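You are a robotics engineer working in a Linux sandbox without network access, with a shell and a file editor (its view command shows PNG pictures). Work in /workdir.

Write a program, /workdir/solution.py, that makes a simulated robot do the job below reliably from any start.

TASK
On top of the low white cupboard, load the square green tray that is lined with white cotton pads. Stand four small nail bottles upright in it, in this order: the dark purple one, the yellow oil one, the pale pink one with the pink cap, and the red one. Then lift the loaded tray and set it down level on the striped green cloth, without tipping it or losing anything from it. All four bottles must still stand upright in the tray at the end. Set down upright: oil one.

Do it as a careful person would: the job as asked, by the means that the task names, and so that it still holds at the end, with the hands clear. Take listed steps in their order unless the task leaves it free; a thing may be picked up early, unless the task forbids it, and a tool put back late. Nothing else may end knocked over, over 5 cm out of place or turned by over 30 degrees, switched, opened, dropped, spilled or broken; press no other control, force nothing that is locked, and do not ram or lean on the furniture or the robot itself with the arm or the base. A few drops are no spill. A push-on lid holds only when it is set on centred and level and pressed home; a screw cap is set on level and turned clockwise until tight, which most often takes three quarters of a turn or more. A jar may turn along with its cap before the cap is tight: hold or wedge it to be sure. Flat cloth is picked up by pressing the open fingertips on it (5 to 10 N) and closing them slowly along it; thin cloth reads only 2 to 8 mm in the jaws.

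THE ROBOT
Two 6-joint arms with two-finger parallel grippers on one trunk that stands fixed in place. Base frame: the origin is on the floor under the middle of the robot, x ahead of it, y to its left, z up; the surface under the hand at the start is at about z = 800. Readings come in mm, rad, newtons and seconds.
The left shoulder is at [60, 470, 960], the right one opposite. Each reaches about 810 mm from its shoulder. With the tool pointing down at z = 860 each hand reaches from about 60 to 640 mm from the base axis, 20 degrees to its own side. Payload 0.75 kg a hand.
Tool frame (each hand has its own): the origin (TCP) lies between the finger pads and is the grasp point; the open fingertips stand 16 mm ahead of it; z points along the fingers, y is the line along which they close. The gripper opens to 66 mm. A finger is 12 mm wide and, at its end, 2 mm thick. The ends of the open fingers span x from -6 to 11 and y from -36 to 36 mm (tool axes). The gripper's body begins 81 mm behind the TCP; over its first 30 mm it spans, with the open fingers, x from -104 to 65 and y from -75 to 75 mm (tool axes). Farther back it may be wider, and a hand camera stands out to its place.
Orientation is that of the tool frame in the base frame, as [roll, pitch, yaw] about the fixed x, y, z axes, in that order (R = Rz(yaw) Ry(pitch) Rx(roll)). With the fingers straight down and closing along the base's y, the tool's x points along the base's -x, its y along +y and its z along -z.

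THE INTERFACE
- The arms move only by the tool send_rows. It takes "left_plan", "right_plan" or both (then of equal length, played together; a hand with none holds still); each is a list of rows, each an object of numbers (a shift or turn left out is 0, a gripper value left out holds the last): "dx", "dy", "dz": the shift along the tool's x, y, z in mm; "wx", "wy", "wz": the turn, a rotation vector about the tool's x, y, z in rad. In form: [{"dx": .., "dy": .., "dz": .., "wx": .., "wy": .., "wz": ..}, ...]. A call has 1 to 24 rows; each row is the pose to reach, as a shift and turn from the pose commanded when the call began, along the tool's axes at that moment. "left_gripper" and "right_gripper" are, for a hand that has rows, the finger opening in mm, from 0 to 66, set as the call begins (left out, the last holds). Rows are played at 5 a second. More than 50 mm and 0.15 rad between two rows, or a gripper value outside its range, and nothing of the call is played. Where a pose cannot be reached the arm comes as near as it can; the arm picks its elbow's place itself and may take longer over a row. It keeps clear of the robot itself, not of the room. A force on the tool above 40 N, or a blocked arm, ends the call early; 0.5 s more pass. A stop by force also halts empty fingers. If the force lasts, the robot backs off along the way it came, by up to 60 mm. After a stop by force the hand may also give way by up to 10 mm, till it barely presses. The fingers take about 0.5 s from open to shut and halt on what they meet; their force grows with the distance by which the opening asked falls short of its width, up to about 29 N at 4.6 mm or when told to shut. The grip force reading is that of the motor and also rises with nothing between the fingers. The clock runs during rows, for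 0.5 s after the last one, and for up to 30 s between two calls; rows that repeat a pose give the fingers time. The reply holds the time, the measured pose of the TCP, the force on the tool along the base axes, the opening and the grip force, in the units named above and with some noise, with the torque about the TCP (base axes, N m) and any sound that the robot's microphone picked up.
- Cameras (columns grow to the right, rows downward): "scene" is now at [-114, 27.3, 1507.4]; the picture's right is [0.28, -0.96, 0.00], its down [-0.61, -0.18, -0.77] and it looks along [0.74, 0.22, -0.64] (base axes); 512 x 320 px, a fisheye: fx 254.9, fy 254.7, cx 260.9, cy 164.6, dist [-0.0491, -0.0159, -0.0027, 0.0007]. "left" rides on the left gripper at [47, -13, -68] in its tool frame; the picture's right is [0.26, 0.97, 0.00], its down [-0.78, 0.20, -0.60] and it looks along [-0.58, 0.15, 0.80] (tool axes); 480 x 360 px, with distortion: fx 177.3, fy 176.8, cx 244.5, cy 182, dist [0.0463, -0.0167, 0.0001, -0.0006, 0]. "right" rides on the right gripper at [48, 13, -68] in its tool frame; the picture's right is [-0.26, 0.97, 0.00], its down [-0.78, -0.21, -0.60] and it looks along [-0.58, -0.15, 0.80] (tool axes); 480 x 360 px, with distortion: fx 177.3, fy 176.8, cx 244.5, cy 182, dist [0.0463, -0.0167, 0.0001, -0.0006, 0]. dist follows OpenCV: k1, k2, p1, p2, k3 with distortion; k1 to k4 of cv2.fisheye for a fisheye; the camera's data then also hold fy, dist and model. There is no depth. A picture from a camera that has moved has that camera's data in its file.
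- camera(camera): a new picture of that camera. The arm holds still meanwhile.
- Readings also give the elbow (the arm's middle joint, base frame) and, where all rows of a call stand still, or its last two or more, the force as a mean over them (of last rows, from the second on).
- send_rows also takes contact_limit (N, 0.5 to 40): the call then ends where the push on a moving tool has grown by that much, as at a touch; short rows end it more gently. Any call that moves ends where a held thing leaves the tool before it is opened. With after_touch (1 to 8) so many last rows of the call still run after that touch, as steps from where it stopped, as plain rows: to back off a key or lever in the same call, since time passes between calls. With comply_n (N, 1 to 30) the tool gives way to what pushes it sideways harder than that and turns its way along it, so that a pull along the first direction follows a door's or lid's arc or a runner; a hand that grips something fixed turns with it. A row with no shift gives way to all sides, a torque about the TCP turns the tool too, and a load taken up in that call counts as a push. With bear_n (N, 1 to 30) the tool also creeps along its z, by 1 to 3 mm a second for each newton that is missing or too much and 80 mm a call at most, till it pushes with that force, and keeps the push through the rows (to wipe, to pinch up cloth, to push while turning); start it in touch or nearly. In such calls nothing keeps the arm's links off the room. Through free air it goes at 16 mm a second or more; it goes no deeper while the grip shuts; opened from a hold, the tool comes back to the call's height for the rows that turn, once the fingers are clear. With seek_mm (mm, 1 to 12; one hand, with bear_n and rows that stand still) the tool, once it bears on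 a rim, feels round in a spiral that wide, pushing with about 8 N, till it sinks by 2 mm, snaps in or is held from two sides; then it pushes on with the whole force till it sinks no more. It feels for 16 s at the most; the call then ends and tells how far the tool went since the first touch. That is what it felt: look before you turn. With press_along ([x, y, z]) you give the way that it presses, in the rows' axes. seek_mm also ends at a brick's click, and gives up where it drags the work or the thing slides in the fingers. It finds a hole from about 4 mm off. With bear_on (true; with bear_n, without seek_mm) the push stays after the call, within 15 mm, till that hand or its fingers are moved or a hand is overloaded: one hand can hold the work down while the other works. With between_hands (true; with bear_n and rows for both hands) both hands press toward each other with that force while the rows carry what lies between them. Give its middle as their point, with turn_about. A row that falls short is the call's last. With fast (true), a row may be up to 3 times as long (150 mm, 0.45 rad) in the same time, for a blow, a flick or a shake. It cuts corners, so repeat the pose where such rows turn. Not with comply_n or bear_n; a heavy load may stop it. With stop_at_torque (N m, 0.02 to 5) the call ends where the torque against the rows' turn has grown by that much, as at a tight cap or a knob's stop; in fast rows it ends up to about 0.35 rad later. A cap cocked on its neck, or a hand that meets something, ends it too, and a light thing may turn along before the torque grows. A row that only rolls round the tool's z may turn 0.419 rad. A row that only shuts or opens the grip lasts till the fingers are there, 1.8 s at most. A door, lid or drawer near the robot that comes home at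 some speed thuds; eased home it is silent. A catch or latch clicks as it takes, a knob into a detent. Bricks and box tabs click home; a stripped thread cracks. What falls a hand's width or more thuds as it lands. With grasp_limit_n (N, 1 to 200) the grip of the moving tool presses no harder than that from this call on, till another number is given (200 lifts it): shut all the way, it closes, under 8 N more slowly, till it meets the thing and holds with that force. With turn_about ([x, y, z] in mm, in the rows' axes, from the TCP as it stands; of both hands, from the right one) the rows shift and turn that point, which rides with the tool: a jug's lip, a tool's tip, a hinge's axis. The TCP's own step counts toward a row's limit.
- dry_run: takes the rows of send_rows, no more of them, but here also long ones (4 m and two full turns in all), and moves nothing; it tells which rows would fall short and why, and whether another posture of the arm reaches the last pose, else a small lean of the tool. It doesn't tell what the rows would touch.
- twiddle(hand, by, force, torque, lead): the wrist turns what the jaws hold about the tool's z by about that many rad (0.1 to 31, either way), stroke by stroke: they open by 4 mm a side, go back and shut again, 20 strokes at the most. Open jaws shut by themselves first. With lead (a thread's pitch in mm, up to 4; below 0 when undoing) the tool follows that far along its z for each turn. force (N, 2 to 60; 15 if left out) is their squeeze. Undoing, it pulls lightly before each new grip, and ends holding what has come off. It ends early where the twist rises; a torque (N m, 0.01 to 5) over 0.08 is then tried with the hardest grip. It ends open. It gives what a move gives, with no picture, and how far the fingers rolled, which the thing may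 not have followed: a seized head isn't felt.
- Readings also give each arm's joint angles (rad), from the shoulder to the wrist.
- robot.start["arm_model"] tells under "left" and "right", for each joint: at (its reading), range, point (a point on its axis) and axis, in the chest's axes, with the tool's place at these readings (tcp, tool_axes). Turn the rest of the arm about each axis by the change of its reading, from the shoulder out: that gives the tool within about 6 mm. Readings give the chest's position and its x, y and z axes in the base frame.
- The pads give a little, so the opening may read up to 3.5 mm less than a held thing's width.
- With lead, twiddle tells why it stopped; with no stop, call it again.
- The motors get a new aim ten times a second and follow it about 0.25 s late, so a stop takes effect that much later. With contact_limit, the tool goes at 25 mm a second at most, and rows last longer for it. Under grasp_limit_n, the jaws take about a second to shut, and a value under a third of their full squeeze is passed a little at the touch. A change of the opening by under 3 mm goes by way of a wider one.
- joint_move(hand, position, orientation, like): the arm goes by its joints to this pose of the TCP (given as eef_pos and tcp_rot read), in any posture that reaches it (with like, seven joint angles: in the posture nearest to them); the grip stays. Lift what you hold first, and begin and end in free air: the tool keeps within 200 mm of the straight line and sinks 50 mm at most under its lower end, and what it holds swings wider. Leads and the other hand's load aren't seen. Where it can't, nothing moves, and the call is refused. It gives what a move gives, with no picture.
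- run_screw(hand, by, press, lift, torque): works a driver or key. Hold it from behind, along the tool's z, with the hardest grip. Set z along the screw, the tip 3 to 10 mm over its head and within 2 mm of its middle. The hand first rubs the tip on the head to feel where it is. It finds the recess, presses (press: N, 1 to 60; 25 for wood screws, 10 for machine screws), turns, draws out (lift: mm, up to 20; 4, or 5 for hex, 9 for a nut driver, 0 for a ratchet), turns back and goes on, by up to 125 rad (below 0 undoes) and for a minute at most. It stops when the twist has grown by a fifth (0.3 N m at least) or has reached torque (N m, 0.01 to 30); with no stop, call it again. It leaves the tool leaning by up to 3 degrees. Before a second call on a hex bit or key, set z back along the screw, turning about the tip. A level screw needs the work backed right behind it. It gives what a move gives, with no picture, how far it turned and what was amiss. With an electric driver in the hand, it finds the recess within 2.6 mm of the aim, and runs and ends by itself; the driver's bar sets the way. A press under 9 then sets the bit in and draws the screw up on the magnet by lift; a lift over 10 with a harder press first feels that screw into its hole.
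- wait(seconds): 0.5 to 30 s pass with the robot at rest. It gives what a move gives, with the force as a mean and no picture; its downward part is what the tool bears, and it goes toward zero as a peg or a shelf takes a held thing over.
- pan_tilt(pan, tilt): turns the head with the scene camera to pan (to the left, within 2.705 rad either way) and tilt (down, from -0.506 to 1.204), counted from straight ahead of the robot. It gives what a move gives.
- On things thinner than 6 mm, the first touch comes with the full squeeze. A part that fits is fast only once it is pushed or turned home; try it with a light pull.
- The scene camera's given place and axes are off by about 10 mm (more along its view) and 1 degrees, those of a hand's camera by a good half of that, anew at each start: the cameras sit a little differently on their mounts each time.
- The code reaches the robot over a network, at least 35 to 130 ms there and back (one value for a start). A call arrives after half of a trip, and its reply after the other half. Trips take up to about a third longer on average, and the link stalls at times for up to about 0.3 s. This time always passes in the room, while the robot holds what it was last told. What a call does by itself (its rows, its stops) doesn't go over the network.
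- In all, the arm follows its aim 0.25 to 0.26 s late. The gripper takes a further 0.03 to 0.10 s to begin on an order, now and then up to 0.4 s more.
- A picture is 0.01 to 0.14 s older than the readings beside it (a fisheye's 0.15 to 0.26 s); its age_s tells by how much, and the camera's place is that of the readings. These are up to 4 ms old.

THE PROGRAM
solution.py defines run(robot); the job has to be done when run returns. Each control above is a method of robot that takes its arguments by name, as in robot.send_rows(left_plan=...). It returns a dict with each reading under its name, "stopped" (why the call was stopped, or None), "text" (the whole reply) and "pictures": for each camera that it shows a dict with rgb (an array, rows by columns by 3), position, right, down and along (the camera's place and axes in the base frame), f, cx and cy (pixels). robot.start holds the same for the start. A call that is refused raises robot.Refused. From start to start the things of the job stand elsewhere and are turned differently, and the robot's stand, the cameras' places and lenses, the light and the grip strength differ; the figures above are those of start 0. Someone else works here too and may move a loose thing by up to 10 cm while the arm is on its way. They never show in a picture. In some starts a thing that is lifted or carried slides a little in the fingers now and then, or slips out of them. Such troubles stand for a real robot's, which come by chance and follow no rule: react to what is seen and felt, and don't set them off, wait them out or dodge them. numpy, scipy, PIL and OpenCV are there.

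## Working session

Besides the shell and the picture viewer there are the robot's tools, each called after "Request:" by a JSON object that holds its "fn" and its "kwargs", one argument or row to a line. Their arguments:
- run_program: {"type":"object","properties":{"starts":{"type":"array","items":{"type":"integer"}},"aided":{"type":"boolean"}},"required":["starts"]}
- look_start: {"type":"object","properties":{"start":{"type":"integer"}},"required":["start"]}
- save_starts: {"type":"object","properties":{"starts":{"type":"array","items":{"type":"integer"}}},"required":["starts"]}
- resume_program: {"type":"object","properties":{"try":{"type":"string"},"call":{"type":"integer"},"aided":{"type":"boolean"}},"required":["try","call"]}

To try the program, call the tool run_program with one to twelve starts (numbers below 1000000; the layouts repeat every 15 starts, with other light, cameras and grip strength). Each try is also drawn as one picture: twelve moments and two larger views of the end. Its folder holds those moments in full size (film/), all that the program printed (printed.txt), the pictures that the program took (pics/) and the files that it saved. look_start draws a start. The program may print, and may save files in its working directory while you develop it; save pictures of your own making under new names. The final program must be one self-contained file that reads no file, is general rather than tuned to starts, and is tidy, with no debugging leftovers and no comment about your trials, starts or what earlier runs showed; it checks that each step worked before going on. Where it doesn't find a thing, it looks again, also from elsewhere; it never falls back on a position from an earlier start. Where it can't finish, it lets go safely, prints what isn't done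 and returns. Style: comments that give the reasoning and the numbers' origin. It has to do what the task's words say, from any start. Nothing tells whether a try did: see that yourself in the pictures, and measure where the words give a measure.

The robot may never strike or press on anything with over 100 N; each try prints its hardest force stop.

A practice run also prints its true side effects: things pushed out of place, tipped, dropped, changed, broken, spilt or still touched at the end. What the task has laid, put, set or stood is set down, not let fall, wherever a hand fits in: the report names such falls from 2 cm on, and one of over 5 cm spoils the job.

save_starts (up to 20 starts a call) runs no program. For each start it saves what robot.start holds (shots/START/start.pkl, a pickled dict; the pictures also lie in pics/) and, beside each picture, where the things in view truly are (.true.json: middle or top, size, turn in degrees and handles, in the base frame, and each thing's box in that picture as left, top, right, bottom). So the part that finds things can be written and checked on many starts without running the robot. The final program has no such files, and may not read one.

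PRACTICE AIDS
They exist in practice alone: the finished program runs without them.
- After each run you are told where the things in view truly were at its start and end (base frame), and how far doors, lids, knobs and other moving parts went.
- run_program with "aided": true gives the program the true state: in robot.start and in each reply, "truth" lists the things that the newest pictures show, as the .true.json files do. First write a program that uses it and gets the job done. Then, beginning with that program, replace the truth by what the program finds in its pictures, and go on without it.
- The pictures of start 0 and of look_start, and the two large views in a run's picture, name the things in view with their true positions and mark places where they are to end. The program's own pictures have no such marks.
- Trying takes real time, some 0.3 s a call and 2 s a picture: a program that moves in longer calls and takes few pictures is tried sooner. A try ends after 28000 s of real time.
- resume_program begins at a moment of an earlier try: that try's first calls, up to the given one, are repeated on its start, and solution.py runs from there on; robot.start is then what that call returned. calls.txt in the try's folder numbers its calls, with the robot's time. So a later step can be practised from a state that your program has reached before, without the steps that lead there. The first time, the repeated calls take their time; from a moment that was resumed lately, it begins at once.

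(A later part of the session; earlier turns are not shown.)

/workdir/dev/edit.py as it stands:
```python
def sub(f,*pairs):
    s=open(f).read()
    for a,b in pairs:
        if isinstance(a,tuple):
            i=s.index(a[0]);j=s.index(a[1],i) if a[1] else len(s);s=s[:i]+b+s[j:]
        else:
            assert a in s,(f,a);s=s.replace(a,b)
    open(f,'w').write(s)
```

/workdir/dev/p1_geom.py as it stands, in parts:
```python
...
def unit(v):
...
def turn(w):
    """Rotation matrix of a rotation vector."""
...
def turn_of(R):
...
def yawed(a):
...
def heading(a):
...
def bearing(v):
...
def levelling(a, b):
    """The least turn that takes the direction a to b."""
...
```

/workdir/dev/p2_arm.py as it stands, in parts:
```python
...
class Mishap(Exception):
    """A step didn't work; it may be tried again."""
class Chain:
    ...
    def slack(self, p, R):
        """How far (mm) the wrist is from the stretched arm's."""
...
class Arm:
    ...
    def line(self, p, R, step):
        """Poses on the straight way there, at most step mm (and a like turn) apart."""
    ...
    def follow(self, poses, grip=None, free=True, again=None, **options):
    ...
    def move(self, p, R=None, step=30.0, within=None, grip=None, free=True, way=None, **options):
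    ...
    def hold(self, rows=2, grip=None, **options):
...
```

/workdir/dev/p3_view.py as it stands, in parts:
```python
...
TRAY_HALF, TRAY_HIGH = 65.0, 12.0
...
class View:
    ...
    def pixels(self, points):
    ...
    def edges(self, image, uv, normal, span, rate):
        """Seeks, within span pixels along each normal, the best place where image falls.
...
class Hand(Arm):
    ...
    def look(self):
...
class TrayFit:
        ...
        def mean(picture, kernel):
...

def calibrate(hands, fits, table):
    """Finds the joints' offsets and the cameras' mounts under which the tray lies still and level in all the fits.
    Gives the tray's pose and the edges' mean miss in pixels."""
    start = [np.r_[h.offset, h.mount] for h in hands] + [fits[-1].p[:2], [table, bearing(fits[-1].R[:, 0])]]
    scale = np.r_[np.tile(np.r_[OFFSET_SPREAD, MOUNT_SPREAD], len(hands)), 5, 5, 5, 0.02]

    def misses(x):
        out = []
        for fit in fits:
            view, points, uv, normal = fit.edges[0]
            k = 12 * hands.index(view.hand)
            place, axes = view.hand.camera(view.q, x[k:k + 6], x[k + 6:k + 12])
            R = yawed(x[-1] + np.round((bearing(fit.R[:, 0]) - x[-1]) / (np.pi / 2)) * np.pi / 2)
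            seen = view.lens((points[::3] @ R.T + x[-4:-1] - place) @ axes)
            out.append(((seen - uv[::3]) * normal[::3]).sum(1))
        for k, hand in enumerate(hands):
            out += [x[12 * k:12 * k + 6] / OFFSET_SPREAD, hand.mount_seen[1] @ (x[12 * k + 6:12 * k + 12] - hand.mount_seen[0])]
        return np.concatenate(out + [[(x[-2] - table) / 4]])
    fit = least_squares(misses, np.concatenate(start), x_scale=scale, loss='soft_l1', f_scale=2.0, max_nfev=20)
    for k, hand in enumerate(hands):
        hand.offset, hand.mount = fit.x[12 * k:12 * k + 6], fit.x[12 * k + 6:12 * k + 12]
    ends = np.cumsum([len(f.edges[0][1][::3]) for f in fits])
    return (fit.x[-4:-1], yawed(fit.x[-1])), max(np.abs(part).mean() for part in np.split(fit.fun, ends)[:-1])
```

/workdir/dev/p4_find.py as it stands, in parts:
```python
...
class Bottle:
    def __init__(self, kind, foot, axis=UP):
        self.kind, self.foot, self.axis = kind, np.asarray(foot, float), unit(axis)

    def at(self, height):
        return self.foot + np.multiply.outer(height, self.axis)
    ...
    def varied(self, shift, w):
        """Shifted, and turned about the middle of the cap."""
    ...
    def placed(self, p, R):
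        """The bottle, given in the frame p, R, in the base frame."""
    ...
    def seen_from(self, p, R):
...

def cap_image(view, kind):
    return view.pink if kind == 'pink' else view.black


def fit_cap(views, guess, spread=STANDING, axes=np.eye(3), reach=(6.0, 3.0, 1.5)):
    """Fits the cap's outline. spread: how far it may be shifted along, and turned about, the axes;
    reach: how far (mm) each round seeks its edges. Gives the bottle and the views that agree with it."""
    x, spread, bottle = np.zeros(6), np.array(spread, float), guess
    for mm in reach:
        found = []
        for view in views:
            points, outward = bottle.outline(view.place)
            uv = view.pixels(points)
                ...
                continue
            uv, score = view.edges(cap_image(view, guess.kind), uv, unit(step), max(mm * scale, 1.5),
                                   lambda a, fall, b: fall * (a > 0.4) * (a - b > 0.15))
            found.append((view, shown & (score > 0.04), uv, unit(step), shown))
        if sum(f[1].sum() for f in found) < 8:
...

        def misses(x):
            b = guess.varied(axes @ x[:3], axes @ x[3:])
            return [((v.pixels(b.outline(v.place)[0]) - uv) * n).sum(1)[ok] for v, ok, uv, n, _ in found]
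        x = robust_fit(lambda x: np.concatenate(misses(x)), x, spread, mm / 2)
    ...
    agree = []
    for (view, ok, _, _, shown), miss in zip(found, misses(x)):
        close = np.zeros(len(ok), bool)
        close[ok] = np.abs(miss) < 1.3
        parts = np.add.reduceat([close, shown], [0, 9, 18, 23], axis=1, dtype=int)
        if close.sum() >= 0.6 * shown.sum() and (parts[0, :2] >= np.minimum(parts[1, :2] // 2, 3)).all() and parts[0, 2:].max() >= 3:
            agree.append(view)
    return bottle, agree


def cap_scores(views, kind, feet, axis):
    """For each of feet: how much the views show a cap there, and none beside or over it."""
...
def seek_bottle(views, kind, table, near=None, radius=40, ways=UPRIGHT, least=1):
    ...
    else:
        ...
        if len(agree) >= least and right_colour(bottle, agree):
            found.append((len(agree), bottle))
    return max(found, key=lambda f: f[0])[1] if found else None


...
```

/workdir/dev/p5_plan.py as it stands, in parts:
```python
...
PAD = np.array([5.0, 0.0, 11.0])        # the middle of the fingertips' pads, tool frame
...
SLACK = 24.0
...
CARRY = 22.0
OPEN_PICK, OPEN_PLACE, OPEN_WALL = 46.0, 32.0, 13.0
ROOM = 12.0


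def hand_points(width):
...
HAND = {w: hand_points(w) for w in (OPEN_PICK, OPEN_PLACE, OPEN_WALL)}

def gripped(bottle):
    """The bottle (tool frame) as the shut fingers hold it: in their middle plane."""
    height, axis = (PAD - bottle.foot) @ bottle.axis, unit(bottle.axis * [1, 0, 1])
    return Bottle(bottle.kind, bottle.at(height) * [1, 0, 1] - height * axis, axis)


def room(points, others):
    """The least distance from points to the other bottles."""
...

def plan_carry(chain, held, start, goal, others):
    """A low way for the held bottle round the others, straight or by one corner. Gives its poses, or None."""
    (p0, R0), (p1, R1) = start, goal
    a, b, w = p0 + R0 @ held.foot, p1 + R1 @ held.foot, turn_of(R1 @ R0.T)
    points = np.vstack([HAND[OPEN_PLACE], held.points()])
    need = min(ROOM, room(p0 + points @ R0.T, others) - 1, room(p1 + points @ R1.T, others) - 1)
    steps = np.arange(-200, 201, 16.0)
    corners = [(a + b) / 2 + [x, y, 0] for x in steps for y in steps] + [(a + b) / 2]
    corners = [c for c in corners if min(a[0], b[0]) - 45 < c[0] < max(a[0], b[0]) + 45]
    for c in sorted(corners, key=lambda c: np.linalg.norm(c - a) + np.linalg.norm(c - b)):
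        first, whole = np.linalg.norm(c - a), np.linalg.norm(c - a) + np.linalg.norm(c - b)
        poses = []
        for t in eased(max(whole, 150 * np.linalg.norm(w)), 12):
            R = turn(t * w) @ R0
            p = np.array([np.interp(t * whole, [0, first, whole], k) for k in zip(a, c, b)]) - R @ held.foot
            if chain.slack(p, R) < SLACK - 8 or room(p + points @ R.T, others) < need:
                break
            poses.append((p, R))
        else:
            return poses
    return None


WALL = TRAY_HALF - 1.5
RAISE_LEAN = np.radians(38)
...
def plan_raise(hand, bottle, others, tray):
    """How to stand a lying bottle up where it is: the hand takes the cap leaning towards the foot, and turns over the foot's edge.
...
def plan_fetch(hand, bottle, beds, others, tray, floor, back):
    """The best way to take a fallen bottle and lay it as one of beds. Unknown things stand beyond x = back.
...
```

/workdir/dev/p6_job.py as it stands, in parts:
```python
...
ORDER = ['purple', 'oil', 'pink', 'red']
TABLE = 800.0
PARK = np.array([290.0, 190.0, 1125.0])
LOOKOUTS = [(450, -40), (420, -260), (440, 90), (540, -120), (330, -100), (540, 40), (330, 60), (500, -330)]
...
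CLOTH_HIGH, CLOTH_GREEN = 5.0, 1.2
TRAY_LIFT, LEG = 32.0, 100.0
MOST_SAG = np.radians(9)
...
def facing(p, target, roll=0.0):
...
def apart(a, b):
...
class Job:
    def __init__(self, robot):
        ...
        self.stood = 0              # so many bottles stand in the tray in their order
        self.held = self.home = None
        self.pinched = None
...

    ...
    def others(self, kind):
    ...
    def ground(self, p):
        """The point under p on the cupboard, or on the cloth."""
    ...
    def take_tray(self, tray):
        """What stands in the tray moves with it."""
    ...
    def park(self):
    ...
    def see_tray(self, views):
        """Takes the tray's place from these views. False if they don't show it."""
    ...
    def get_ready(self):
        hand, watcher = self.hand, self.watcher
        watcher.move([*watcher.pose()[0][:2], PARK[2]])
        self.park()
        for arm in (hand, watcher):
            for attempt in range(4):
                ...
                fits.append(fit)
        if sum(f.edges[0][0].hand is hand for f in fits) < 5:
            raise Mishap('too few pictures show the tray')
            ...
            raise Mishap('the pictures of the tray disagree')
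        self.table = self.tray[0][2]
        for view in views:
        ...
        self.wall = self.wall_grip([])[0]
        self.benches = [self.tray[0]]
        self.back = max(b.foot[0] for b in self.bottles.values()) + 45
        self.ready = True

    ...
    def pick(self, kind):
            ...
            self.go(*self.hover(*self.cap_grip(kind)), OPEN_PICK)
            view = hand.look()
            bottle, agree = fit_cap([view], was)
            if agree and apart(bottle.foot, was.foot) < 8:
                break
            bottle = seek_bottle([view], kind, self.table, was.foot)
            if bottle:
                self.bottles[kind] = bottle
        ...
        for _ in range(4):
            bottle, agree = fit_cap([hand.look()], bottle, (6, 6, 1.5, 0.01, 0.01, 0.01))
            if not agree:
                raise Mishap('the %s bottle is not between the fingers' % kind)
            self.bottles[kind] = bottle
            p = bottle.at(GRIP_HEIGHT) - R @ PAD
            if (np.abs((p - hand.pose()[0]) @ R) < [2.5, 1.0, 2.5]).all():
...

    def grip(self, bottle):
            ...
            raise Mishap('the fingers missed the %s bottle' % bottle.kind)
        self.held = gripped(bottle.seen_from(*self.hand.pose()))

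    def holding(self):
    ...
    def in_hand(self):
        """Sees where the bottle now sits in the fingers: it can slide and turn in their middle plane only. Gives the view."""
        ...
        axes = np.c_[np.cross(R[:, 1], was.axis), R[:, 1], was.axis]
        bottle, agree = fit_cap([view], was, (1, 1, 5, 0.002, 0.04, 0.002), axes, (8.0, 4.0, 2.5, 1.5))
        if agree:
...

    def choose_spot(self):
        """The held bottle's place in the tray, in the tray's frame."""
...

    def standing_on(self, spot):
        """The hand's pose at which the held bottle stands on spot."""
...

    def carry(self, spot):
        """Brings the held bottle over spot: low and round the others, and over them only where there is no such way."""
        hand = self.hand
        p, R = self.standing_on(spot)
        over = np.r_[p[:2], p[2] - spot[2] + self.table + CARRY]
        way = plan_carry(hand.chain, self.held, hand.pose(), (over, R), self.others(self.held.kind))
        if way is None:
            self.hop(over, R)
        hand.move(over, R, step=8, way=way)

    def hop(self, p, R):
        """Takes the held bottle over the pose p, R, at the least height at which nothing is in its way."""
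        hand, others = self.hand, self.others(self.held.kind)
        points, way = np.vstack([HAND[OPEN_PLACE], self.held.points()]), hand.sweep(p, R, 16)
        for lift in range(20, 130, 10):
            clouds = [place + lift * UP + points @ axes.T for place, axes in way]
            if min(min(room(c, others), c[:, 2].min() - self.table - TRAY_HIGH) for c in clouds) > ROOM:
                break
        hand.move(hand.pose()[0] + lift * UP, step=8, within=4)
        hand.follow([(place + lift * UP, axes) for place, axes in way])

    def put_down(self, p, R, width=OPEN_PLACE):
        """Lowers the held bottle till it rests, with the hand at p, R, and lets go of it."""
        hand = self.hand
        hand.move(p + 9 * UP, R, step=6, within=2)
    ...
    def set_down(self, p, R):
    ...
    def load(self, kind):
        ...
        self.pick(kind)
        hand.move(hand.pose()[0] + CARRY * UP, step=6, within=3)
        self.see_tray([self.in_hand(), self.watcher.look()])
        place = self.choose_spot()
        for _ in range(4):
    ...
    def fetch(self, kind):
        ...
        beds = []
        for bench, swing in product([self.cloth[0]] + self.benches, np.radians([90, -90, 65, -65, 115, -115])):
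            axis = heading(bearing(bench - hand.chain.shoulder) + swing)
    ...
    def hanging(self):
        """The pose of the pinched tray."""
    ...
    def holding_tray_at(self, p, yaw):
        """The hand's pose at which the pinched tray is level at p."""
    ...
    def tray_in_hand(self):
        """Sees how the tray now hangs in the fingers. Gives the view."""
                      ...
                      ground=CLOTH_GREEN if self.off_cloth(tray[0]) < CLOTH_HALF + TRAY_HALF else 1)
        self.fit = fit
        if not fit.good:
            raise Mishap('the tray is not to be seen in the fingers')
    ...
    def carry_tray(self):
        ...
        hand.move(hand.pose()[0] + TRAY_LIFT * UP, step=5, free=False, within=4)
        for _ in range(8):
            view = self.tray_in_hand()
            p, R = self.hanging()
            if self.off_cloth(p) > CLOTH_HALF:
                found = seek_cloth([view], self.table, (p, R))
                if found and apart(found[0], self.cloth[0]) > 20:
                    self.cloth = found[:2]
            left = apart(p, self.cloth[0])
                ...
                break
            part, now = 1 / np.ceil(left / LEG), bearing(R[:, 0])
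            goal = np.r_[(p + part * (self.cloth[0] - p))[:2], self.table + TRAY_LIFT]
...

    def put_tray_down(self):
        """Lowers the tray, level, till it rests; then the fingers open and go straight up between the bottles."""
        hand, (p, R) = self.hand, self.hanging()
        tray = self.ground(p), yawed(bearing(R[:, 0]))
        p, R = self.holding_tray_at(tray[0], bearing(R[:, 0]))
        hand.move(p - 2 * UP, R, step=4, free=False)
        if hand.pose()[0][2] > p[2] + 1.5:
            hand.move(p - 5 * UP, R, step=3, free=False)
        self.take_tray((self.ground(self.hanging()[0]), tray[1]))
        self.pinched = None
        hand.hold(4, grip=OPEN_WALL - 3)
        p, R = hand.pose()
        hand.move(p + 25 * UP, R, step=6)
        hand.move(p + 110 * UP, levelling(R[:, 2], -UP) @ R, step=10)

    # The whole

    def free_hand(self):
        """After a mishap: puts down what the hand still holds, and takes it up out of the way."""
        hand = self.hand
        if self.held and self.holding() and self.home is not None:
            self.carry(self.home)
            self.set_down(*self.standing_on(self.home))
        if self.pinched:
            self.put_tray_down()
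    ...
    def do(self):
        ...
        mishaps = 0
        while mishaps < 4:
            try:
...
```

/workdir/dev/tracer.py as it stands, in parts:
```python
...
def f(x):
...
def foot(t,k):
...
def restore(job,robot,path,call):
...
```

View /workdir/view/a.png

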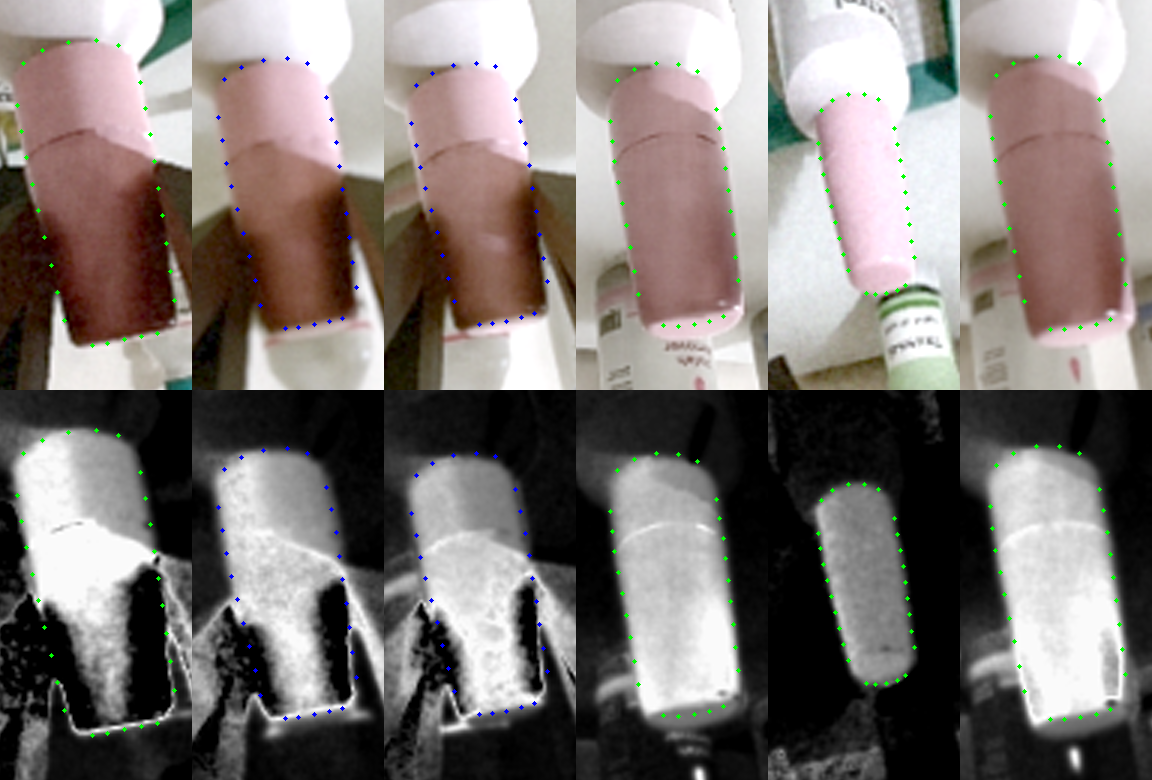

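```bash
cd /workdir/dev; python - <<'E'
from edit import sub
sub('p4_find.py',("""def cap_image(view, kind):
    return view.pink if kind == 'pink' else view.black
""","""def cap_image(view, kind):
    return view.pink if kind == 'pink' else view.black


def cap_shape(view, kind):
    \"\"\"For the outline: the pink cap's lit top counts as much as its side, and so does the side that the fingers shade black.\"\"\"
    return np.maximum(np.minimum(1.4 * view.pink, 1), view.black) if kind == 'pink' else view.black
"""),
("view.edges(cap_image(view, guess.kind), uv","view.edges(cap_shape(view, guess.kind), uv"),
("found.append((view, shown & (score > 0.04), uv, unit(step), shown))","found.append((view, shown & (score > 0.04), uv, unit(step), shown, scale))"),
("for v, ok, uv, n, _ in found]","for v, ok, uv, n, *_ in found]"),
("for (view, ok, _, _, shown), miss in","for (view, ok, _, _, shown, scale), miss in"),
("close[ok] = np.abs(miss) < 1.3","close[ok] = np.abs(miss) < max(1.3, 0.75 * scale)"))
E
python reg_cap.py 013 014 017 2>/dev/null
```

```text
('grasp', False) 130 agree 1.000 mean [0.12 0.06 0.64] sd [0.56 0.56 0.76]
('grasp', True) 80 agree 1.000 mean [ 0.   -0.36  0.6 ] sd [0.67 0.58 1.12]
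('held', False) 166 agree 1.000 mean [-0.14  0.01  0.13] sd [0.58 0.62 0.77]
('held', True) 52 agree 0.923 mean [-0.54 -0.53 -0.29] sd [1.19 1.19 1.34]
('hover', False) 168 agree 1.000 mean [ 0.67  0.84 -0.6 ] sd [0.65 0.78 0.57]
('hover', True) 60 agree 0.983 mean [-0.18 -0.23  0.69] sd [1.13 1.15 0.91]
12
('014_start10', 90, 'pink', 'held', 0, [0.0, 0.1, -0.0])
('014_start10', 90, 'pink', 'held', 1, [-0.5, -5.8, 0.1])
('014_start11', 93, 'pink', 'held', 1, [2.8, -3.6, -0.5])
('014_start11', 93, 'pink', 'held', 1, [2.7, -3.6, -0.5])
('014_start11', 99, 'pink', 'hover', 1, [3.2, -4.6, 0.6])
('014_start11', 99, 'pink', 'hover', 1, [3.9, -4.7, -0.0])
('014_start7', 79, 'pink', 'hover', 0, [-0.3, 0.1, 1.5])
('014_start7', 84, 'pink', 'held', 0, [0.1, 0.1, 1.5])
('014_start8', 93, 'pink', 'held', 0, [-0.4, -0.3, -1.2])
('014_start8', 93, 'pink', 'held', 0, [-0.5, -0.3, -1.1])
('017_start16', 90, 'pink', 'held', 1, [-4.3, -2.3, 3.6])
('017_start16', 90, 'pink', 'held', 1, [-4.5, -2.5, 3.7])
```

```bash
cd /workdir/dev; cat > an22.py <<'E'
import pickle,sys,glob,numpy as np
for d in sorted(sum([glob.glob(f'/workdir/runs/{a}*') for a in sys.argv[1:]],[])):
    st,L=pickle.load(open(d+'/log.pkl','rb'));cur=[];out=[]
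    for n,a,r in L:
        if 'right_plan' not in a:continue
        w=r['right_grip_width']
        if 10<w<25 and r['right_finger_force']>8:cur.append(w)
        elif cur:out.append('%.1f[%s]'%(cur[0],' '.join('%d'%round(10*(x-cur[0])) for x in cur[1:])));cur=[]
    print(d[-11:],*out)
E
python an22.py 013 014 017 | cut -c1-170
```

```text
/013_start2 16.9[0 0 0 0 0 0] 17.3[0 0 0 0 0 0 0] 16.9[0 0 0 0 0] 16.7[0 0 0 0]
/013_start3 16.5[0 0 0 0 0] 17.1[0 0 0 -3] 17.1[0 0 0 0 0 0] 17.1[0 0 0 0]
014_start10 16.7[0 0 0 0 0] 16.7[0 0 0 0] 17.1[0 0 0 0 0] 17.1[0 0 0 0 0 0]
014_start11 16.8[0 -3 -3 -3] 16.5[0 0 0 0 0] 17.5[-5 -5 -5 -5] 16.8[0 0 0 0 0 0]
/014_start4 16.6[0 0 0 0 0 0] 16.6[0 0 0 0] 17.0[0 0 0 0 0] 17.0[0 0 0 0]
/014_start5 16.8[0 0 0 0 0] 16.8[0 0 0 0] 17.1[0 0 0 0 0 0 0 0] 16.5[0]
/014_start6 16.9[0 0 0 0 0 0] 16.8[0 0 0 0] 17.2[0 0 0 0 0] 17.1[0 0 0 0]
/014_start7 16.8[1 1 1 1 1] 17.2[0 0 0 0] 17.2[0 0 0 0] 17.2[0 0 0 0]
/014_start8 16.8[0 0 0 0 0 0] 17.3[0 0 0 0 0 0] 17.3[0 0 0 0 0 0] 17.0[0 0 0 0 0]
/014_start9 17.0[0 0 0 0 0] 16.8[0 0 0 0 0 0] 16.8[0 0 0 0] 16.8[0 0 0 0]
017_start12 16.8[0 0 0 0 0 0] 16.6[0 0 0 0 0] 17.5[0 0 0 -3 -3 -3] 17.0[0 0 0 0 0 0]
017_start13 17.0[0 0 0 0 0 0] 16.9[0 0 0 0 0] 17.1[0 0 0 0] 16.4[0 0 0 0]
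017_start14
017_start15 16.9[-23 -27 -27 -27 -27 -27 -27 -27 -27 -27 -25]
017_start16 17.1[0 0 0 0 0 0 0] 17.1[0 0 0 0] 16.8[0 0 0 0] 17.1[0 -6 -6 -6]
017_start17 16.5[0 0 0 0 0] 16.3[0 0 0 0 0 0] 16.9[0 0 0 0] 16.7[0 0 0 0 0]
017_start19 16.8[0 0 0 0 0] 16.8[0 0 0 0 0] 17.5[0 0 0 0 0] 16.8[0 0 0 0]
017_start20 17.3[0 0 0 0 0 0] 17.0[0 0 0 0] 17.3[0 0 0 0 0 0] 17.3[0 0 0 0]
017_start21 16.5[-3 -3 -3 -3] 16.8[0 0 0 0 0 0 0] 16.8[0 0 0 0 0 0] 16.5[0 0 0 0 0]
```

```bash
cd /workdir/dev; cat an18.py; cat > an23.py <<'E'
from p6_job import *
import tracer,pickle,sys,types
run=sys.argv[1]
st,L=pickle.load(open(f'/workdir/runs/{run}/log.pkl','rb'))
robot=types.SimpleNamespace(start=st);job=Job(robot);tracer.restore(job,robot,f'/workdir/runs/{run}/snaps.pkl',int(sys.argv[2]))
kind=sys.argv[3];hand,bottle,others=job.hand,job.bottles[kind],job.others(kind)
print(bottle.foot,bottle.axis,job.tray[0],[b.foot for b in others],job.benches)
beds=[]
for bench, swing in product([job.cloth[0]] + job.benches, np.radians([90, -90, 65, -65, 115, -115])):
    axis = heading(bearing(bench - hand.chain.shoulder) + swing)
    bed = Bottle(kind, job.ground(bench) + BODY_RADIUS * UP, axis)
    if all(plan_raise(hand, bed.varied(0, a * UP), others, job.tray) for a in (-0.15, 0.15)):beds.append(bed)
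print(len(beds))
for k in [None]+[k for k in ORDER if k!=kind]:
    o=[b for b in others if b.kind!=k]
    print(k,plan_fetch(hand,bottle,beds,o,job.tray,job.ground(bottle.foot)[2]+2,job.back) is not None)
print(plan_fetch(hand,bottle,beds,[],job.tray,job.ground(bottle.foot)[2]+2,job.back) is not None)
E
python an23.py 017_start17 155 pink; rm -f trace.txt
```

```text
# feasibility of fetch/raise for random fallen bottles
from replay import *
from p6_job import *
import time,sys
H,k=load(None,'/workdir/runs/014_start5/state.pkl');hand=H['right'];z=k['table'];rng=np.random.default_rng(int(sys.argv[1]))
homes=np.array([[545,-90,z],[545,10,z],[500,100,z],[390,110,z]]);n=ok=0;t0=time.time()
for it in range(int(sys.argv[2])):
    sh=np.array([[0,0,0]]*9+[[-50,0,0]]*3+[[50,-50,0],[-50,-50,0],[-50,-100,0]])[rng.integers(15)]
    tray=(np.array([rng.uniform(405,437),rng.uniform(-75,-8),z])+sh,yawed(rng.uniform(0,1.57)));cloth=(np.array([427,-252,z])+sh,np.eye(3))
    wall=plan_tray(hand,tray,cloth,[])[0];B=[Bottle(kk,h+sh) for kk,h in zip(ORDER,homes)];spots=tray_spots(tray,wall);m=rng.integers(4)
    for j in range(m+1):
        s=plan_spots(hand.chain,B[j:],spots,B[:j]);spots=[x for x in spots if x is not s]
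        if j<m:B[j]=Bottle(ORDER[j],s)
    others=B[:m]+B[m+1:]
    for _ in range(100):
        c=B[m].foot+rng.uniform()*(s-B[m].foot)+rng.normal(0,20,3);c[2]=z+15;b=Bottle('x',c,heading(rng.uniform(0,6.28)))
        if room(b.points(),others)>0 and rim_distance(b.at(np.arange(0,36,3.))-8*UP,tray)>10:break
    beds=[]
    for bench,sw in product([cloth[0]],np.radians([90,-90,65,-65,115,-115])):
        bed=Bottle('x',bench+20*UP,heading(bearing(bench-hand.chain.shoulder)+sw))
        if all(plan_raise(hand,bed.varied(0,a*UP),others,tray) for a in(-.15,.15)):beds.append(bed)
    r=plan_raise(hand,b,others,tray) or plan_fetch(hand,b,beds,others,tray,z+2,545+45+sh[0]);n+=1;ok+=bool(r)
    d=b.at(40)-hand.chain.shoulder
    if not r:print(m,sh[:2],'beds',len(beds),b.at(40)[:2].round(),'r %.0f ang %.0f'%(np.hypot(*d[:2]),np.degrees(wrap(bearing(b.axis)-bearing(d)))),'intray %.0f'%np.abs((b.at(40)-tray[0])@tray[1])[:2].max())
print(ok,n,time.time()-t0)
[ 513.06 -167.44  815.49] [-0.6  -0.71  0.36] [ 429.36 -241.31  807.22] [array([ 400.22, -208.47,  808.26]), array([ 390.72, -255.35,  808.34]), array([ 460.07, -203.78,  808.49])] [array([415.97,  -7.63, 802.22])]
0
None False
purple False
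oil False
red False
False
```

```bash
cd /workdir/dev; python - <<'E'
from edit import sub
sub('p3_view.py',
(("def calibrate(hands, fits, table):","    start = [np.r_"),'''def calibrate(hands, fits, table):
    """Finds the joints' offsets and the cameras' mounts under which the tray lies still and level in all the fits.
    Gives the tray's pose, and for each fit its edges' mean miss in pixels."""
'''),
("yawed(fit.x[-1])), max(np.abs(part).mean() for part in np.split(fit.fun, ends)[:-1])","yawed(fit.x[-1])), [np.abs(part).mean() for part in np.split(fit.fun, ends)[:-1]]"))
sub('p4_find.py',
("""        self.kind, self.foot, self.axis = kind, np.asarray(foot, float), unit(axis)
""","""        self.kind, self.foot, self.axis = kind, np.asarray(foot, float), unit(axis)
        self.support = 0.0      # how many edges in the pictures bear it out
"""),
("""            agree.append(view)
""","""            agree.append(view)
            bottle.support += np.exp(-miss ** 2).sum()
"""),
("""            found.append((len(agree), bottle))
    return max(found, key=lambda f: f[0])[1] if found else None""","""            found.append(bottle)
    return max(found, key=lambda b: b.support, default=None)"""))
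sub('p5_plan.py',
("ROOM = 12.0\n","ROOM = 12.0\nLEG = 40.0\n"),
('''def gripped(bottle):
    """The bottle (tool frame) as the shut fingers hold it: in their middle plane."""
    height, axis = (PAD - bottle.foot) @ bottle.axis, unit(bottle.axis * [1, 0, 1])
''','''def grip_height(held):
    return (PAD - held.foot) @ held.axis


def gripped(bottle):
    """The bottle (tool frame) as the shut fingers hold it: in their middle plane."""
    height, axis = grip_height(bottle), unit(bottle.axis * [1, 0, 1])
'''),
(('def plan_carry(','WALL = TRAY_HALF'),'''def plan_carry(chain, held, start, goal, others):
    """A low way for the held bottle round the others, straight or by one corner. Gives its poses, at most LEG apart, or None."""
    (p0, R0), (p1, R1) = start, goal
    a, b, w = p0 + R0 @ held.foot, p1 + R1 @ held.foot, turn_of(R1 @ R0.T)
    points = np.vstack([HAND[OPEN_PLACE], held.points()])
    need = min(ROOM, room(p0 + points @ R0.T, others) - 1, room(p1 + points @ R1.T, others) - 1)

    def poses(corner, step):
        first, second = np.linalg.norm(corner - a), np.linalg.norm(corner - b)
        for begin, length in ((0, first), (first, second)):
            for s in np.linspace(begin, begin + length, int(length / step) + 2)[1:]:
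                R = turn(w * s / (first + second + 1e-6)) @ R0
                yield np.array([np.interp(s, [0, first, first + second], k) for k in zip(a, corner, b)]) - R @ held.foot, R
    steps = np.arange(-192, 193, 16.0)
    corners = [(a + b) / 2 + [x, y, 0] for x in steps for y in steps]
    corners = [c for c in corners if min(a[0], b[0]) - 45 < c[0] < max(a[0], b[0]) + 45]
    for c in sorted(corners, key=lambda c: np.linalg.norm(c - a) + np.linalg.norm(c - b) + 0.01 * np.linalg.norm(2 * c - a - b)):
        if all(chain.slack(p, R) >= SLACK - 8 and room(p + points @ R.T, others) >= need for p, R in poses(c, 8)):
            return list(poses(c, LEG)) if np.linalg.norm(c - a) + np.linalg.norm(c - b) > LEG else [goal]
    return None


'''))
sub('p6_job.py',
("TRAY_LIFT, LEG = 32.0, 100.0","TRAY_LIFT, TRAY_LEG = 32.0, 90.0\nTAPER, SHORT_HOLD = 0.125, 69.0"),
("left / LEG","left / TRAY_LEG"),
("self.held = self.home = None","self.held = self.held_width = self.home = None"),
("""        watcher.move([*watcher.pose()[0][:2], PARK[2]])
        self.park()
""","""        z, way = watcher.pose()[0][2], watcher.line(PARK, facing(PARK, np.r_[LOOKOUTS[0], TABLE]), 20)
        watcher.follow([(np.r_[p[:2], min(z + 2.5 * (p[2] - z), PARK[2])], R) for p, R in way])
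        self.parked = True
"""),
(("        if sum(f.edges[0][0].hand is hand","        self.table = self.tray[0][2]"),"""        while sum(f.edges[0][0].hand is hand for f in fits) >= 5:
            self.tray, misses = calibrate([hand, watcher], fits, TABLE)
            self.miss=max(misses);self.nf=len(fits)
            if max(misses) < 1.5:
                break
            fits.pop(int(np.argmax(misses)))
        else:
            raise Mishap('too few pictures agree on the tray')
"""),
("""        self.benches = [self.tray[0]]
""","""        self.benches = np.linspace(self.cloth[0], self.tray[0], 7)
"""),
("product([self.cloth[0]] + self.benches,","product(self.benches,"),
("""            bottle, agree = fit_cap([hand.look()], bottle, (6, 6, 1.5, 0.01, 0.01, 0.01))
            if not agree:
                raise Mishap('the %s bottle is not between the fingers' % kind)
            self.bottles[kind] = bottle
""","""            view = hand.look()
            seen, agree = fit_cap([view], bottle, (6, 6, 1.5, 0.01, 0.01, 0.01))
            if not agree and cap_scores([view], kind, bottle.foot[None, None], UP).max() < 0.05:
                raise Mishap('the %s bottle is not between the fingers' % kind)
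            self.bottles[kind] = bottle = seen if agree else bottle
"""),
("""        self.held = gripped(bottle.seen_from(*self.hand.pose()))
""","""        self.held, self.held_width = gripped(bottle.seen_from(*self.hand.pose())), self.hand.width
"""),
(("        bottle, agree = fit_cap([view], was, (1, 1, 5,","    def choose_spot"),'''        fits = [fit_cap([view], was.varied(-slide * was.axis, np.zeros(3)), (1, 1, 4, 0.002, 0.04, 0.002), axes, (6.0, 3.0, 1.5))
                for slide in (0, 7, 14, 21)]
        bottle, agree = max(fits, key=lambda f: f[0].support)
        if not agree:
            # The cap tapers, so the fingers close further as the bottle slides down; 0.6 mm of that may be their pads settling.
            bottle = was.varied(-max(self.held_width - self.hand.width - 0.3, 0) / TAPER * was.axis, np.zeros(3))
        self.held, self.held_width = gripped(bottle.seen_from(p, R)), self.hand.width
        return view

    def too_low(self):
        """By how much the held bottle hangs under the height at which it clears the tray's walls."""
        return self.table + CARRY - self.held.placed(*self.hand.pose()).foot[2]

    def lift(self):
        self.hand.move(self.hand.pose()[0] + self.too_low() * UP, step=6, within=3)
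        return self.in_hand()

'''),
(("    def carry(self, spot):","    def hop("),'''    def carry(self, spot):
        """Brings the held bottle over spot: low and round the others, and over them only where there is no such way.
        It goes in short legs, since a bottle that has slid down would push the tray along."""
        hand = self.hand
        for _ in range(6):
            if self.too_low() > 5:
                self.lift()
                continue
            p, R = self.standing_on(spot)
            over = np.r_[p[:2], p[2] - spot[2] + self.table + CARRY]
            way = plan_carry(hand.chain, self.held, hand.pose(), (over, R), self.others(self.held.kind))
            if way is None:
                self.hop(over, R)
            for pose in way or [(over, R)]:
                hand.move(*pose, step=10)
                if abs(hand.width - self.held_width) > 0.15:
                    self.in_hand()
                if self.too_low() > 7:
                    break
            else:
                return
        raise Mishap('the %s bottle keeps sliding in the fingers' % self.held.kind)

'''),
("""        hand.move(hand.pose()[0] + CARRY * UP, step=6, within=3)
        self.see_tray([self.in_hand(), self.watcher.look()])
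""","""        view = self.lift()
        if grip_height(self.held) > SHORT_HOLD:
            self.home = None
            raise Mishap('the %s bottle has slid to the end of its cap' % kind)
        self.see_tray([view, self.watcher.look()])
"""),
(("        for _ in range(8):\n            view = self.tray_in_hand()","            part, now ="),"""        for _ in range(8):
            self.tray_in_hand()
            p, R = self.hanging()
            left = apart(p, self.cloth[0])
            if left < 8:
                break
"""),
("""            self.carry(self.home)
            self.set_down(*self.standing_on(self.home))
""","""            home, self.home = self.home, None
            self.carry(home)
            self.set_down(*self.standing_on(home))
"""),
(("    def put_tray_down(self):","    # The whole"),'''    def put_tray_down(self):
        """Lowers the tray, level, till it rests; then the fingers go straight up between the bottles."""
        hand, (p, R) = self.hand, self.hanging()
        tray = self.ground(p), yawed(bearing(R[:, 0]))
        p, R = self.holding_tray_at(tray[0], bearing(R[:, 0]))
        hand.move(p + 10 * UP, R, step=5, free=False)
        hand.move(p - 1 * UP, R, step=3, free=False)
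        if hand.pose()[0][2] > p[2] + 2.5:
            hand.move(p - 4 * UP, R, step=3, free=False)
        self.take_tray((self.ground(self.hanging()[0]), tray[1]))
        self.pinched = None
        # The inner fingertip stands on the cotton pads and would ruck them up under the bottles:
        # it opens just enough to free the 3 mm wall, and further only once it is off them.
        hand.hold(4, grip=4.5)
        p, R = hand.pose()
        hand.move(p + 6 * UP, R, step=3, free=False)
        hand.hold(3, grip=9)
        hand.move(p + 25 * UP, R, step=6)
        hand.move(p + 110 * UP, levelling(R[:, 2], -UP) @ R, step=10)

'''),
("""        self.fit = fit
""","""        self.fit = fit; self.hand.look()
"""),
("mishaps < 4","mishaps < 5"))
E
cat > /workdir/solution.py <<'E'
import sys; sys.path.insert(0,'/workdir/dev')
from tracer import run
E
python -c "import p6_job"
```

```text
(no output)
```

Request:
{"fn": "run_program", "kwargs": {
  "starts": [14,15,17],
  "aided": true
}}

```text
start 14: the program ran to its end; ended at 320 s after 177 calls; force stops 0; side effects: none; picture: runs/018_start14/film.png
truly, at the start (base frame, mm): plum polish bottle middle [495.0, -190.0, 823.0], turned -90.0 degrees; pad tray top [369.0, -166.0, 804.0], turned 3.0 degrees; cuticle oil bottle middle [495.0, -90.0, 823.0], turned -90.0 degrees; pink gel bottle middle [450.0, 0.0, 823.0], turned -90.0 degrees; red polish bottle middle [340.0, 10.0, 823.0], turned -90.0 degrees; cotton pad tray middle [369.0, -166.0, 806.0], turned 3.0 degrees; small terry cloth middle [377.0, -352.0, 803.0], its own corners [[278.0, -248.0, 803.0], [272.0, -446.0, 803.0], [471.0, -452.0, 803.0], [477.0, -255.0, 803.0]], 100% lying open; spray bottle trigger middle [313.0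, 210.0, 1025.0], turned to -0.0 degrees (shut 0.0, open 20.0); red polish brush middle [340.0, 10.0, 841.0], turned -90.0 degrees; pink gel brush middle [450.0, 0.0, 841.0], turned -90.0 degrees; spray bottle middle [350.0, 210.0, 935.0], turned 0.0 degrees; cotton pad middle [340.0, -133.0, 802.0], its own corners [[315.0, -162.0, 802.0], [365.0, -156.0, 802.0], [366.0, -105.0, 802.0], [316.0, -111.0, 802.0]], 100% lying open; cuticle oil brush middle [495.0, -90.0, 841.0], turned -90.0 degrees; cotton pad middle [344.0, -193.0, 802.0], its own corners [[316.0, -219.0, 802.0], [366.0, -218.0, 802.0], [372.0, -168.0, 802.0], [322.0, -169.0, 802.0]], 100% lying open; cotton pad middle [400.0, -130.0, 802.0], its own corners [[376.0, -160.0, 802.0], [425.0, -151.0, 802.0], [424.0, -100.0, 802.0], [374.0, -109.0, 802.0]], 100% lying open; lid middle [570.0, 90.0, 927.0], turned -90.0 degrees
truly, at the end (base frame, mm): plum polish bottle middle [342.0, -358.0, 830.0], turned -76.0 degrees; pad tray top [380.0, -343.0, 809.0], turned -1.0 degrees; cuticle oil bottle middle [348.0, -305.0, 830.0], turned -85.0 degrees; pink gel bottle middle [421.0, -360.0, 830.0], turned -107.0 degrees; red polish bottle middle [411.0, -306.0, 830.0], turned -88.0 degrees; cotton pad tray middle [380.0, -343.0, 811.0], turned -1.0 degrees; small terry cloth middle [377.0, -352.0, 803.0], its own corners [[278.0, -248.0, 803.0], [272.0, -446.0, 803.0], [471.0, -452.0, 803.0], [477.0, -255.0, 803.0]], 100% lying open; spray bottle trigger middle [313.0, 210.0, 1025.0], turned to -0.0 degrees (shut 0.0, open 20.0); plum polish brush middle [342.0, -358.0, 848.0], turned -76.0 degrees; spray bottle middle [350.0, 210.0, 935.0], turned 0.0 degrees; cuticle oil brush middle [348.0, -305.0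, 848.0], turned -85.0 degrees; pink gel brush middle [421.0, -360.0, 848.0], turned -107.0 degrees; red polish brush middle [411.0, -306.0, 848.0], turned -88.0 degrees; cotton pad middle [352.0, -369.0, 807.0], its own corners [[322.0, -393.0, 807.0], [372.0, -396.0, 807.0], [382.0, -346.0, 807.0], [332.0, -343.0, 807.0]], 100% lying open; cotton pad middle [350.0, -307.0, 807.0], its own corners [[322.0, -333.0, 807.0], [373.0, -332.0, 807.0], [378.0, -281.0, 807.0], [328.0, -283.0, 807.0]], 100% lying open; body lotion pump bottle pump middle [570.0, 220.0, 998.0], slid to -0.0 (shut 0.0, open 13.0)
truly, parts that move: spray bottle trigger turns from 0 (shut) to 20 (open) degrees: -0 at the start, -0 to -0 on the way, -0 at the end; body lotion pump bottle pump slides from 0 (shut) to 13 (open) mm: -0 at the start, -0 to -0 on the way, -0 at the end

start 15: the program ran to its end; ended at 335 s after 185 calls; force stops 0; side effects: none; picture: runs/018_start15/film.png
truly, at the start (base frame, mm): plum polish bottle middle [545.0, -90.0, 823.0], turned -90.0 degrees; pad tray top [392.0, -63.0, 804.0], turned -7.0 degrees; cuticle oil bottle middle [545.0, 10.0, 823.0], turned -90.0 degrees; pink gel bottle middle [500.0, 100.0, 823.0], turned -90.0 degrees; red polish bottle middle [390.0, 110.0, 823.0], turned -90.0 degrees; cotton pad tray middle [392.0, -63.0, 806.0], turned -7.0 degrees; small terry cloth middle [427.0, -252.0, 803.0], its own corners [[328.0, -148.0, 803.0], [322.0, -346.0, 803.0], [521.0, -352.0, 803.0], [527.0, -155.0, 803.0]], 100% lying open; red polish brush middle [390.0, 110.0, 841.0], turned -90.0 degrees; spray bottle trigger middle [363.0, 310.0, 1025.0], turned to -0.0 degrees (shut 0.0, open 20.0); pink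 gel brush middle [500.0, 100.0, 841.0], turned -90.0 degrees; spray bottle middle [400.0, 310.0, 935.0], turned 0.0 degrees; cotton pad middle [370.0, -25.0, 802.0], its own corners [[339.0, -49.0, 802.0], [390.0, -52.0, 802.0], [400.0, -2.0, 802.0], [350.0, 1.0, 802.0]], 100% lying open; cotton pad middle [429.0, -33.0, 802.0], its own corners [[400.0, -58.0, 802.0], [450.0, -59.0, 802.0], [458.0, -8.0, 802.0], [408.0, -8.0, 802.0]], 100% lying open; cuticle oil brush middle [545.0, 10.0, 841.0], turned -90.0 degrees; cotton pad middle [362.0, -85.0, 802.0], its own corners [[330.0, -105.0, 802.0], [379.0, -114.0, 802.0], [395.0, -65.0, 802.0], [345.0, -57.0, 802.0]], 100% lying open; cotton pad middle [422.0, -93.0, 802.0], its own corners [[390.0, -115.0, 802.0], [440.0, -120.0, 802.0], [453.0, -71.0, 802.0], [403.0, -66.0, 802.0]], 100% lying open
truly, at the end (base frame, mm): plum polish bottle middle [390.0, -258.0, 830.0], turned -65.0 degrees; pad tray top [425.0, -242.0, 809.0], turned 1.0 degrees; cuticle oil bottle middle [395.0, -208.0, 830.0], turned -71.0 degrees; pink gel bottle middle [467.0, -255.0, 830.0], turned -88.0 degrees; red polish bottle middle [457.0, -205.0, 830.0], turned -75.0 degrees; cotton pad tray middle [425.0, -242.0, 811.0], turned 1.0 degrees; small terry cloth middle [428.0, -252.0, 803.0], its own corners [[328.0, -148.0, 803.0], [323.0, -346.0, 803.0], [521.0, -352.0, 803.0], [526.0, -155.0, 803.0]], 100% lying open; plum polish brush middle [390.0, -258.0, 848.0], turned -65.0 degrees; cuticle oil brush middle [395.0, -208.0, 848.0], turned -71.0 degrees; pink gel brush middle [467.0, -255.0, 848.0], turned -88.0 degrees; red polish brush middle [457.0, -205.0, 848.0], turned -75.0 degrees; spray bottle middle [400.0, 310.0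, 935.0], turned 0.0 degrees; cotton pad middle [400.0, -269.0, 807.0], its own corners [[370.0, -294.0, 807.0], [421.0, -295.0, 807.0], [429.0, -245.0, 807.0], [378.0, -244.0, 807.0]], 100% lying open; cotton pad middle [398.0, -207.0, 807.0], its own corners [[372.0, -235.0, 807.0], [422.0, -230.0, 807.0], [424.0, -179.0, 807.0], [374.0, -184.0, 807.0]], 100% lying open; cotton pad middle [460.0, -268.0, 807.0], its own corners [[431.0, -294.0, 807.0], [482.0, -293.0, 807.0], [487.0, -242.0, 807.0], [437.0, -244.0, 807.0]], 100% lying open; cotton pad middle [458.0, -208.0, 807.0], its own corners [[433.0, -237.0, 807.0], [483.0, -230.0, 807.0], [484.0, -179.0, 807.0], [434.0, -186.0, 807.0]], 100% lying open
truly, parts that move: spray bottle trigger turns from 0 (shut) to 20 (open) degrees: -0 at the start, -0 to -0 on the way, -0 at the end; body lotion pump bottle pump slides from 0 (shut) to 13 (open) mm: -0 at the start, -0 to -0 on the way, -0 at the end

start 17: the program ran to its end; ended at 332 s after 183 calls; force stops 0; side effects: none; picture: runs/018_start17/film.png
truly, at the start (base frame, mm): plum polish bottle middle [545.0, -90.0, 823.0], turned -90.0 degrees; pad tray top [411.0, -8.0, 804.0], turned -90.0 degrees; cuticle oil bottle middle [545.0, 10.0, 823.0], turned -90.0 degrees; pink gel bottle middle [500.0, 100.0, 823.0], turned -90.0 degrees; red polish bottle middle [390.0, 110.0, 823.0], turned -90.0 degrees; cotton pad tray middle [411.0, -8.0, 806.0], turned -90.0 degrees; small terry cloth middle [427.0, -252.0, 803.0], its own corners [[328.0, -148.0, 803.0], [322.0, -346.0, 803.0], [521.0, -352.0, 803.0], [527.0, -155.0, 803.0]], 100% lying open; spray bottle trigger middle [363.0, 310.0, 1025.0], turned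 to -0.0 degrees (shut 0.0, open 20.0); red polish brush middle [390.0, 110.0, 841.0], turned -90.0 degrees; spray bottle middle [400.0, 310.0, 935.0], turned 0.0 degrees; pink gel brush middle [500.0, 100.0, 841.0], turned -90.0 degrees; cotton pad middle [386.0, -42.0, 802.0], its own corners [[360.0, -13.0, 802.0], [361.0, -64.0, 802.0], [411.0, -70.0, 802.0], [410.0, -19.0, 802.0]], 100% lying open; cotton pad middle [385.0, 18.0, 802.0], its own corners [[361.0, 48.0, 802.0], [359.0, -2.0, 802.0], [409.0, -11.0, 802.0], [410.0, 39.0, 802.0]], 100% lying open; cotton pad middle [446.0, -41.0, 802.0], its own corners [[417.0, -15.0, 802.0], [423.0, -65.0, 802.0], [474.0, -66.0, 802.0], [468.0, -16.0, 802.0]], 100% lying open; plum polish brush middle [545.0, -90.0, 841.0], turned -90.0 degrees; cotton pad middle [445.0, 19.0, 802.0], its own corners [[418.0, 46.0, 802.0], [422.0, -4.0, 802.0], [472.0, -8.0, 802.0], [469.0, 43.0, 802.0]], 100% lying open
truly, at the end (base frame, mm): plum polish bottle middle [393.0, -208.0, 830.0], turned -72.0 degrees; pad tray top [423.0, -245.0, 809.0], turned -90.0 degrees; cuticle oil bottle middle [389.0, -266.0, 830.0], turned -79.0 degrees; pink gel bottle middle [463.0, -261.0, 830.0], turned -81.0 degrees; red polish bottle middle [455.0, -207.0, 830.0], turned -85.0 degrees; cotton pad tray middle [423.0, -245.0, 811.0], turned -90.0 degrees; small terry cloth middle [428.0, -252.0, 803.0], its own corners [[328.0, -149.0, 803.0], [322.0, -346.0, 803.0], [521.0, -352.0, 803.0], [527.0, -155.0, 803.0]], 100% lying open; cuticle oil brush middle [389.0, -266.0, 848.0], turned -79.0 degrees; plum polish brush middle [393.0, -208.0, 848.0], turned -72.0 degrees; red polish brush middle [455.0, -207.0, 848.0], turned -85.0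 degrees; pink gel brush middle [463.0, -261.0, 848.0], turned -81.0 degrees; spray bottle middle [400.0, 310.0, 935.0], turned 0.0 degrees; cotton pad middle [397.0, -220.0, 807.0], its own corners [[373.0, -191.0, 807.0], [371.0, -241.0, 807.0], [422.0, -249.0, 807.0], [423.0, -199.0, 807.0]], 100% lying open; cotton pad middle [400.0, -280.0, 807.0], its own corners [[373.0, -255.0, 807.0], [377.0, -304.0, 807.0], [425.0, -304.0, 807.0], [422.0, -256.0, 807.0]], 100% lying open; cotton pad middle [458.0, -278.0, 807.0], its own corners [[430.0, -252.0, 807.0], [435.0, -302.0, 807.0], [486.0, -304.0, 807.0], [480.0, -254.0, 807.0]], 100% lying open; cotton pad middle [458.0, -219.0, 807.0], its own corners [[430.0, -192.0, 807.0], [434.0, -242.0, 807.0], [485.0, -246.0, 807.0], [481.0, -195.0, 807.0]], 100% lying open
truly, parts that move: spray bottle trigger turns from 0 (shut) to 20 (open) degrees: -0 at the start, -0 to -0 on the way, -0 at the end; body lotion pump bottle pump slides from 0 (shut) to 13 (open) mm: -0 at the start, -0 to -0 on the way, -0 at the end
```

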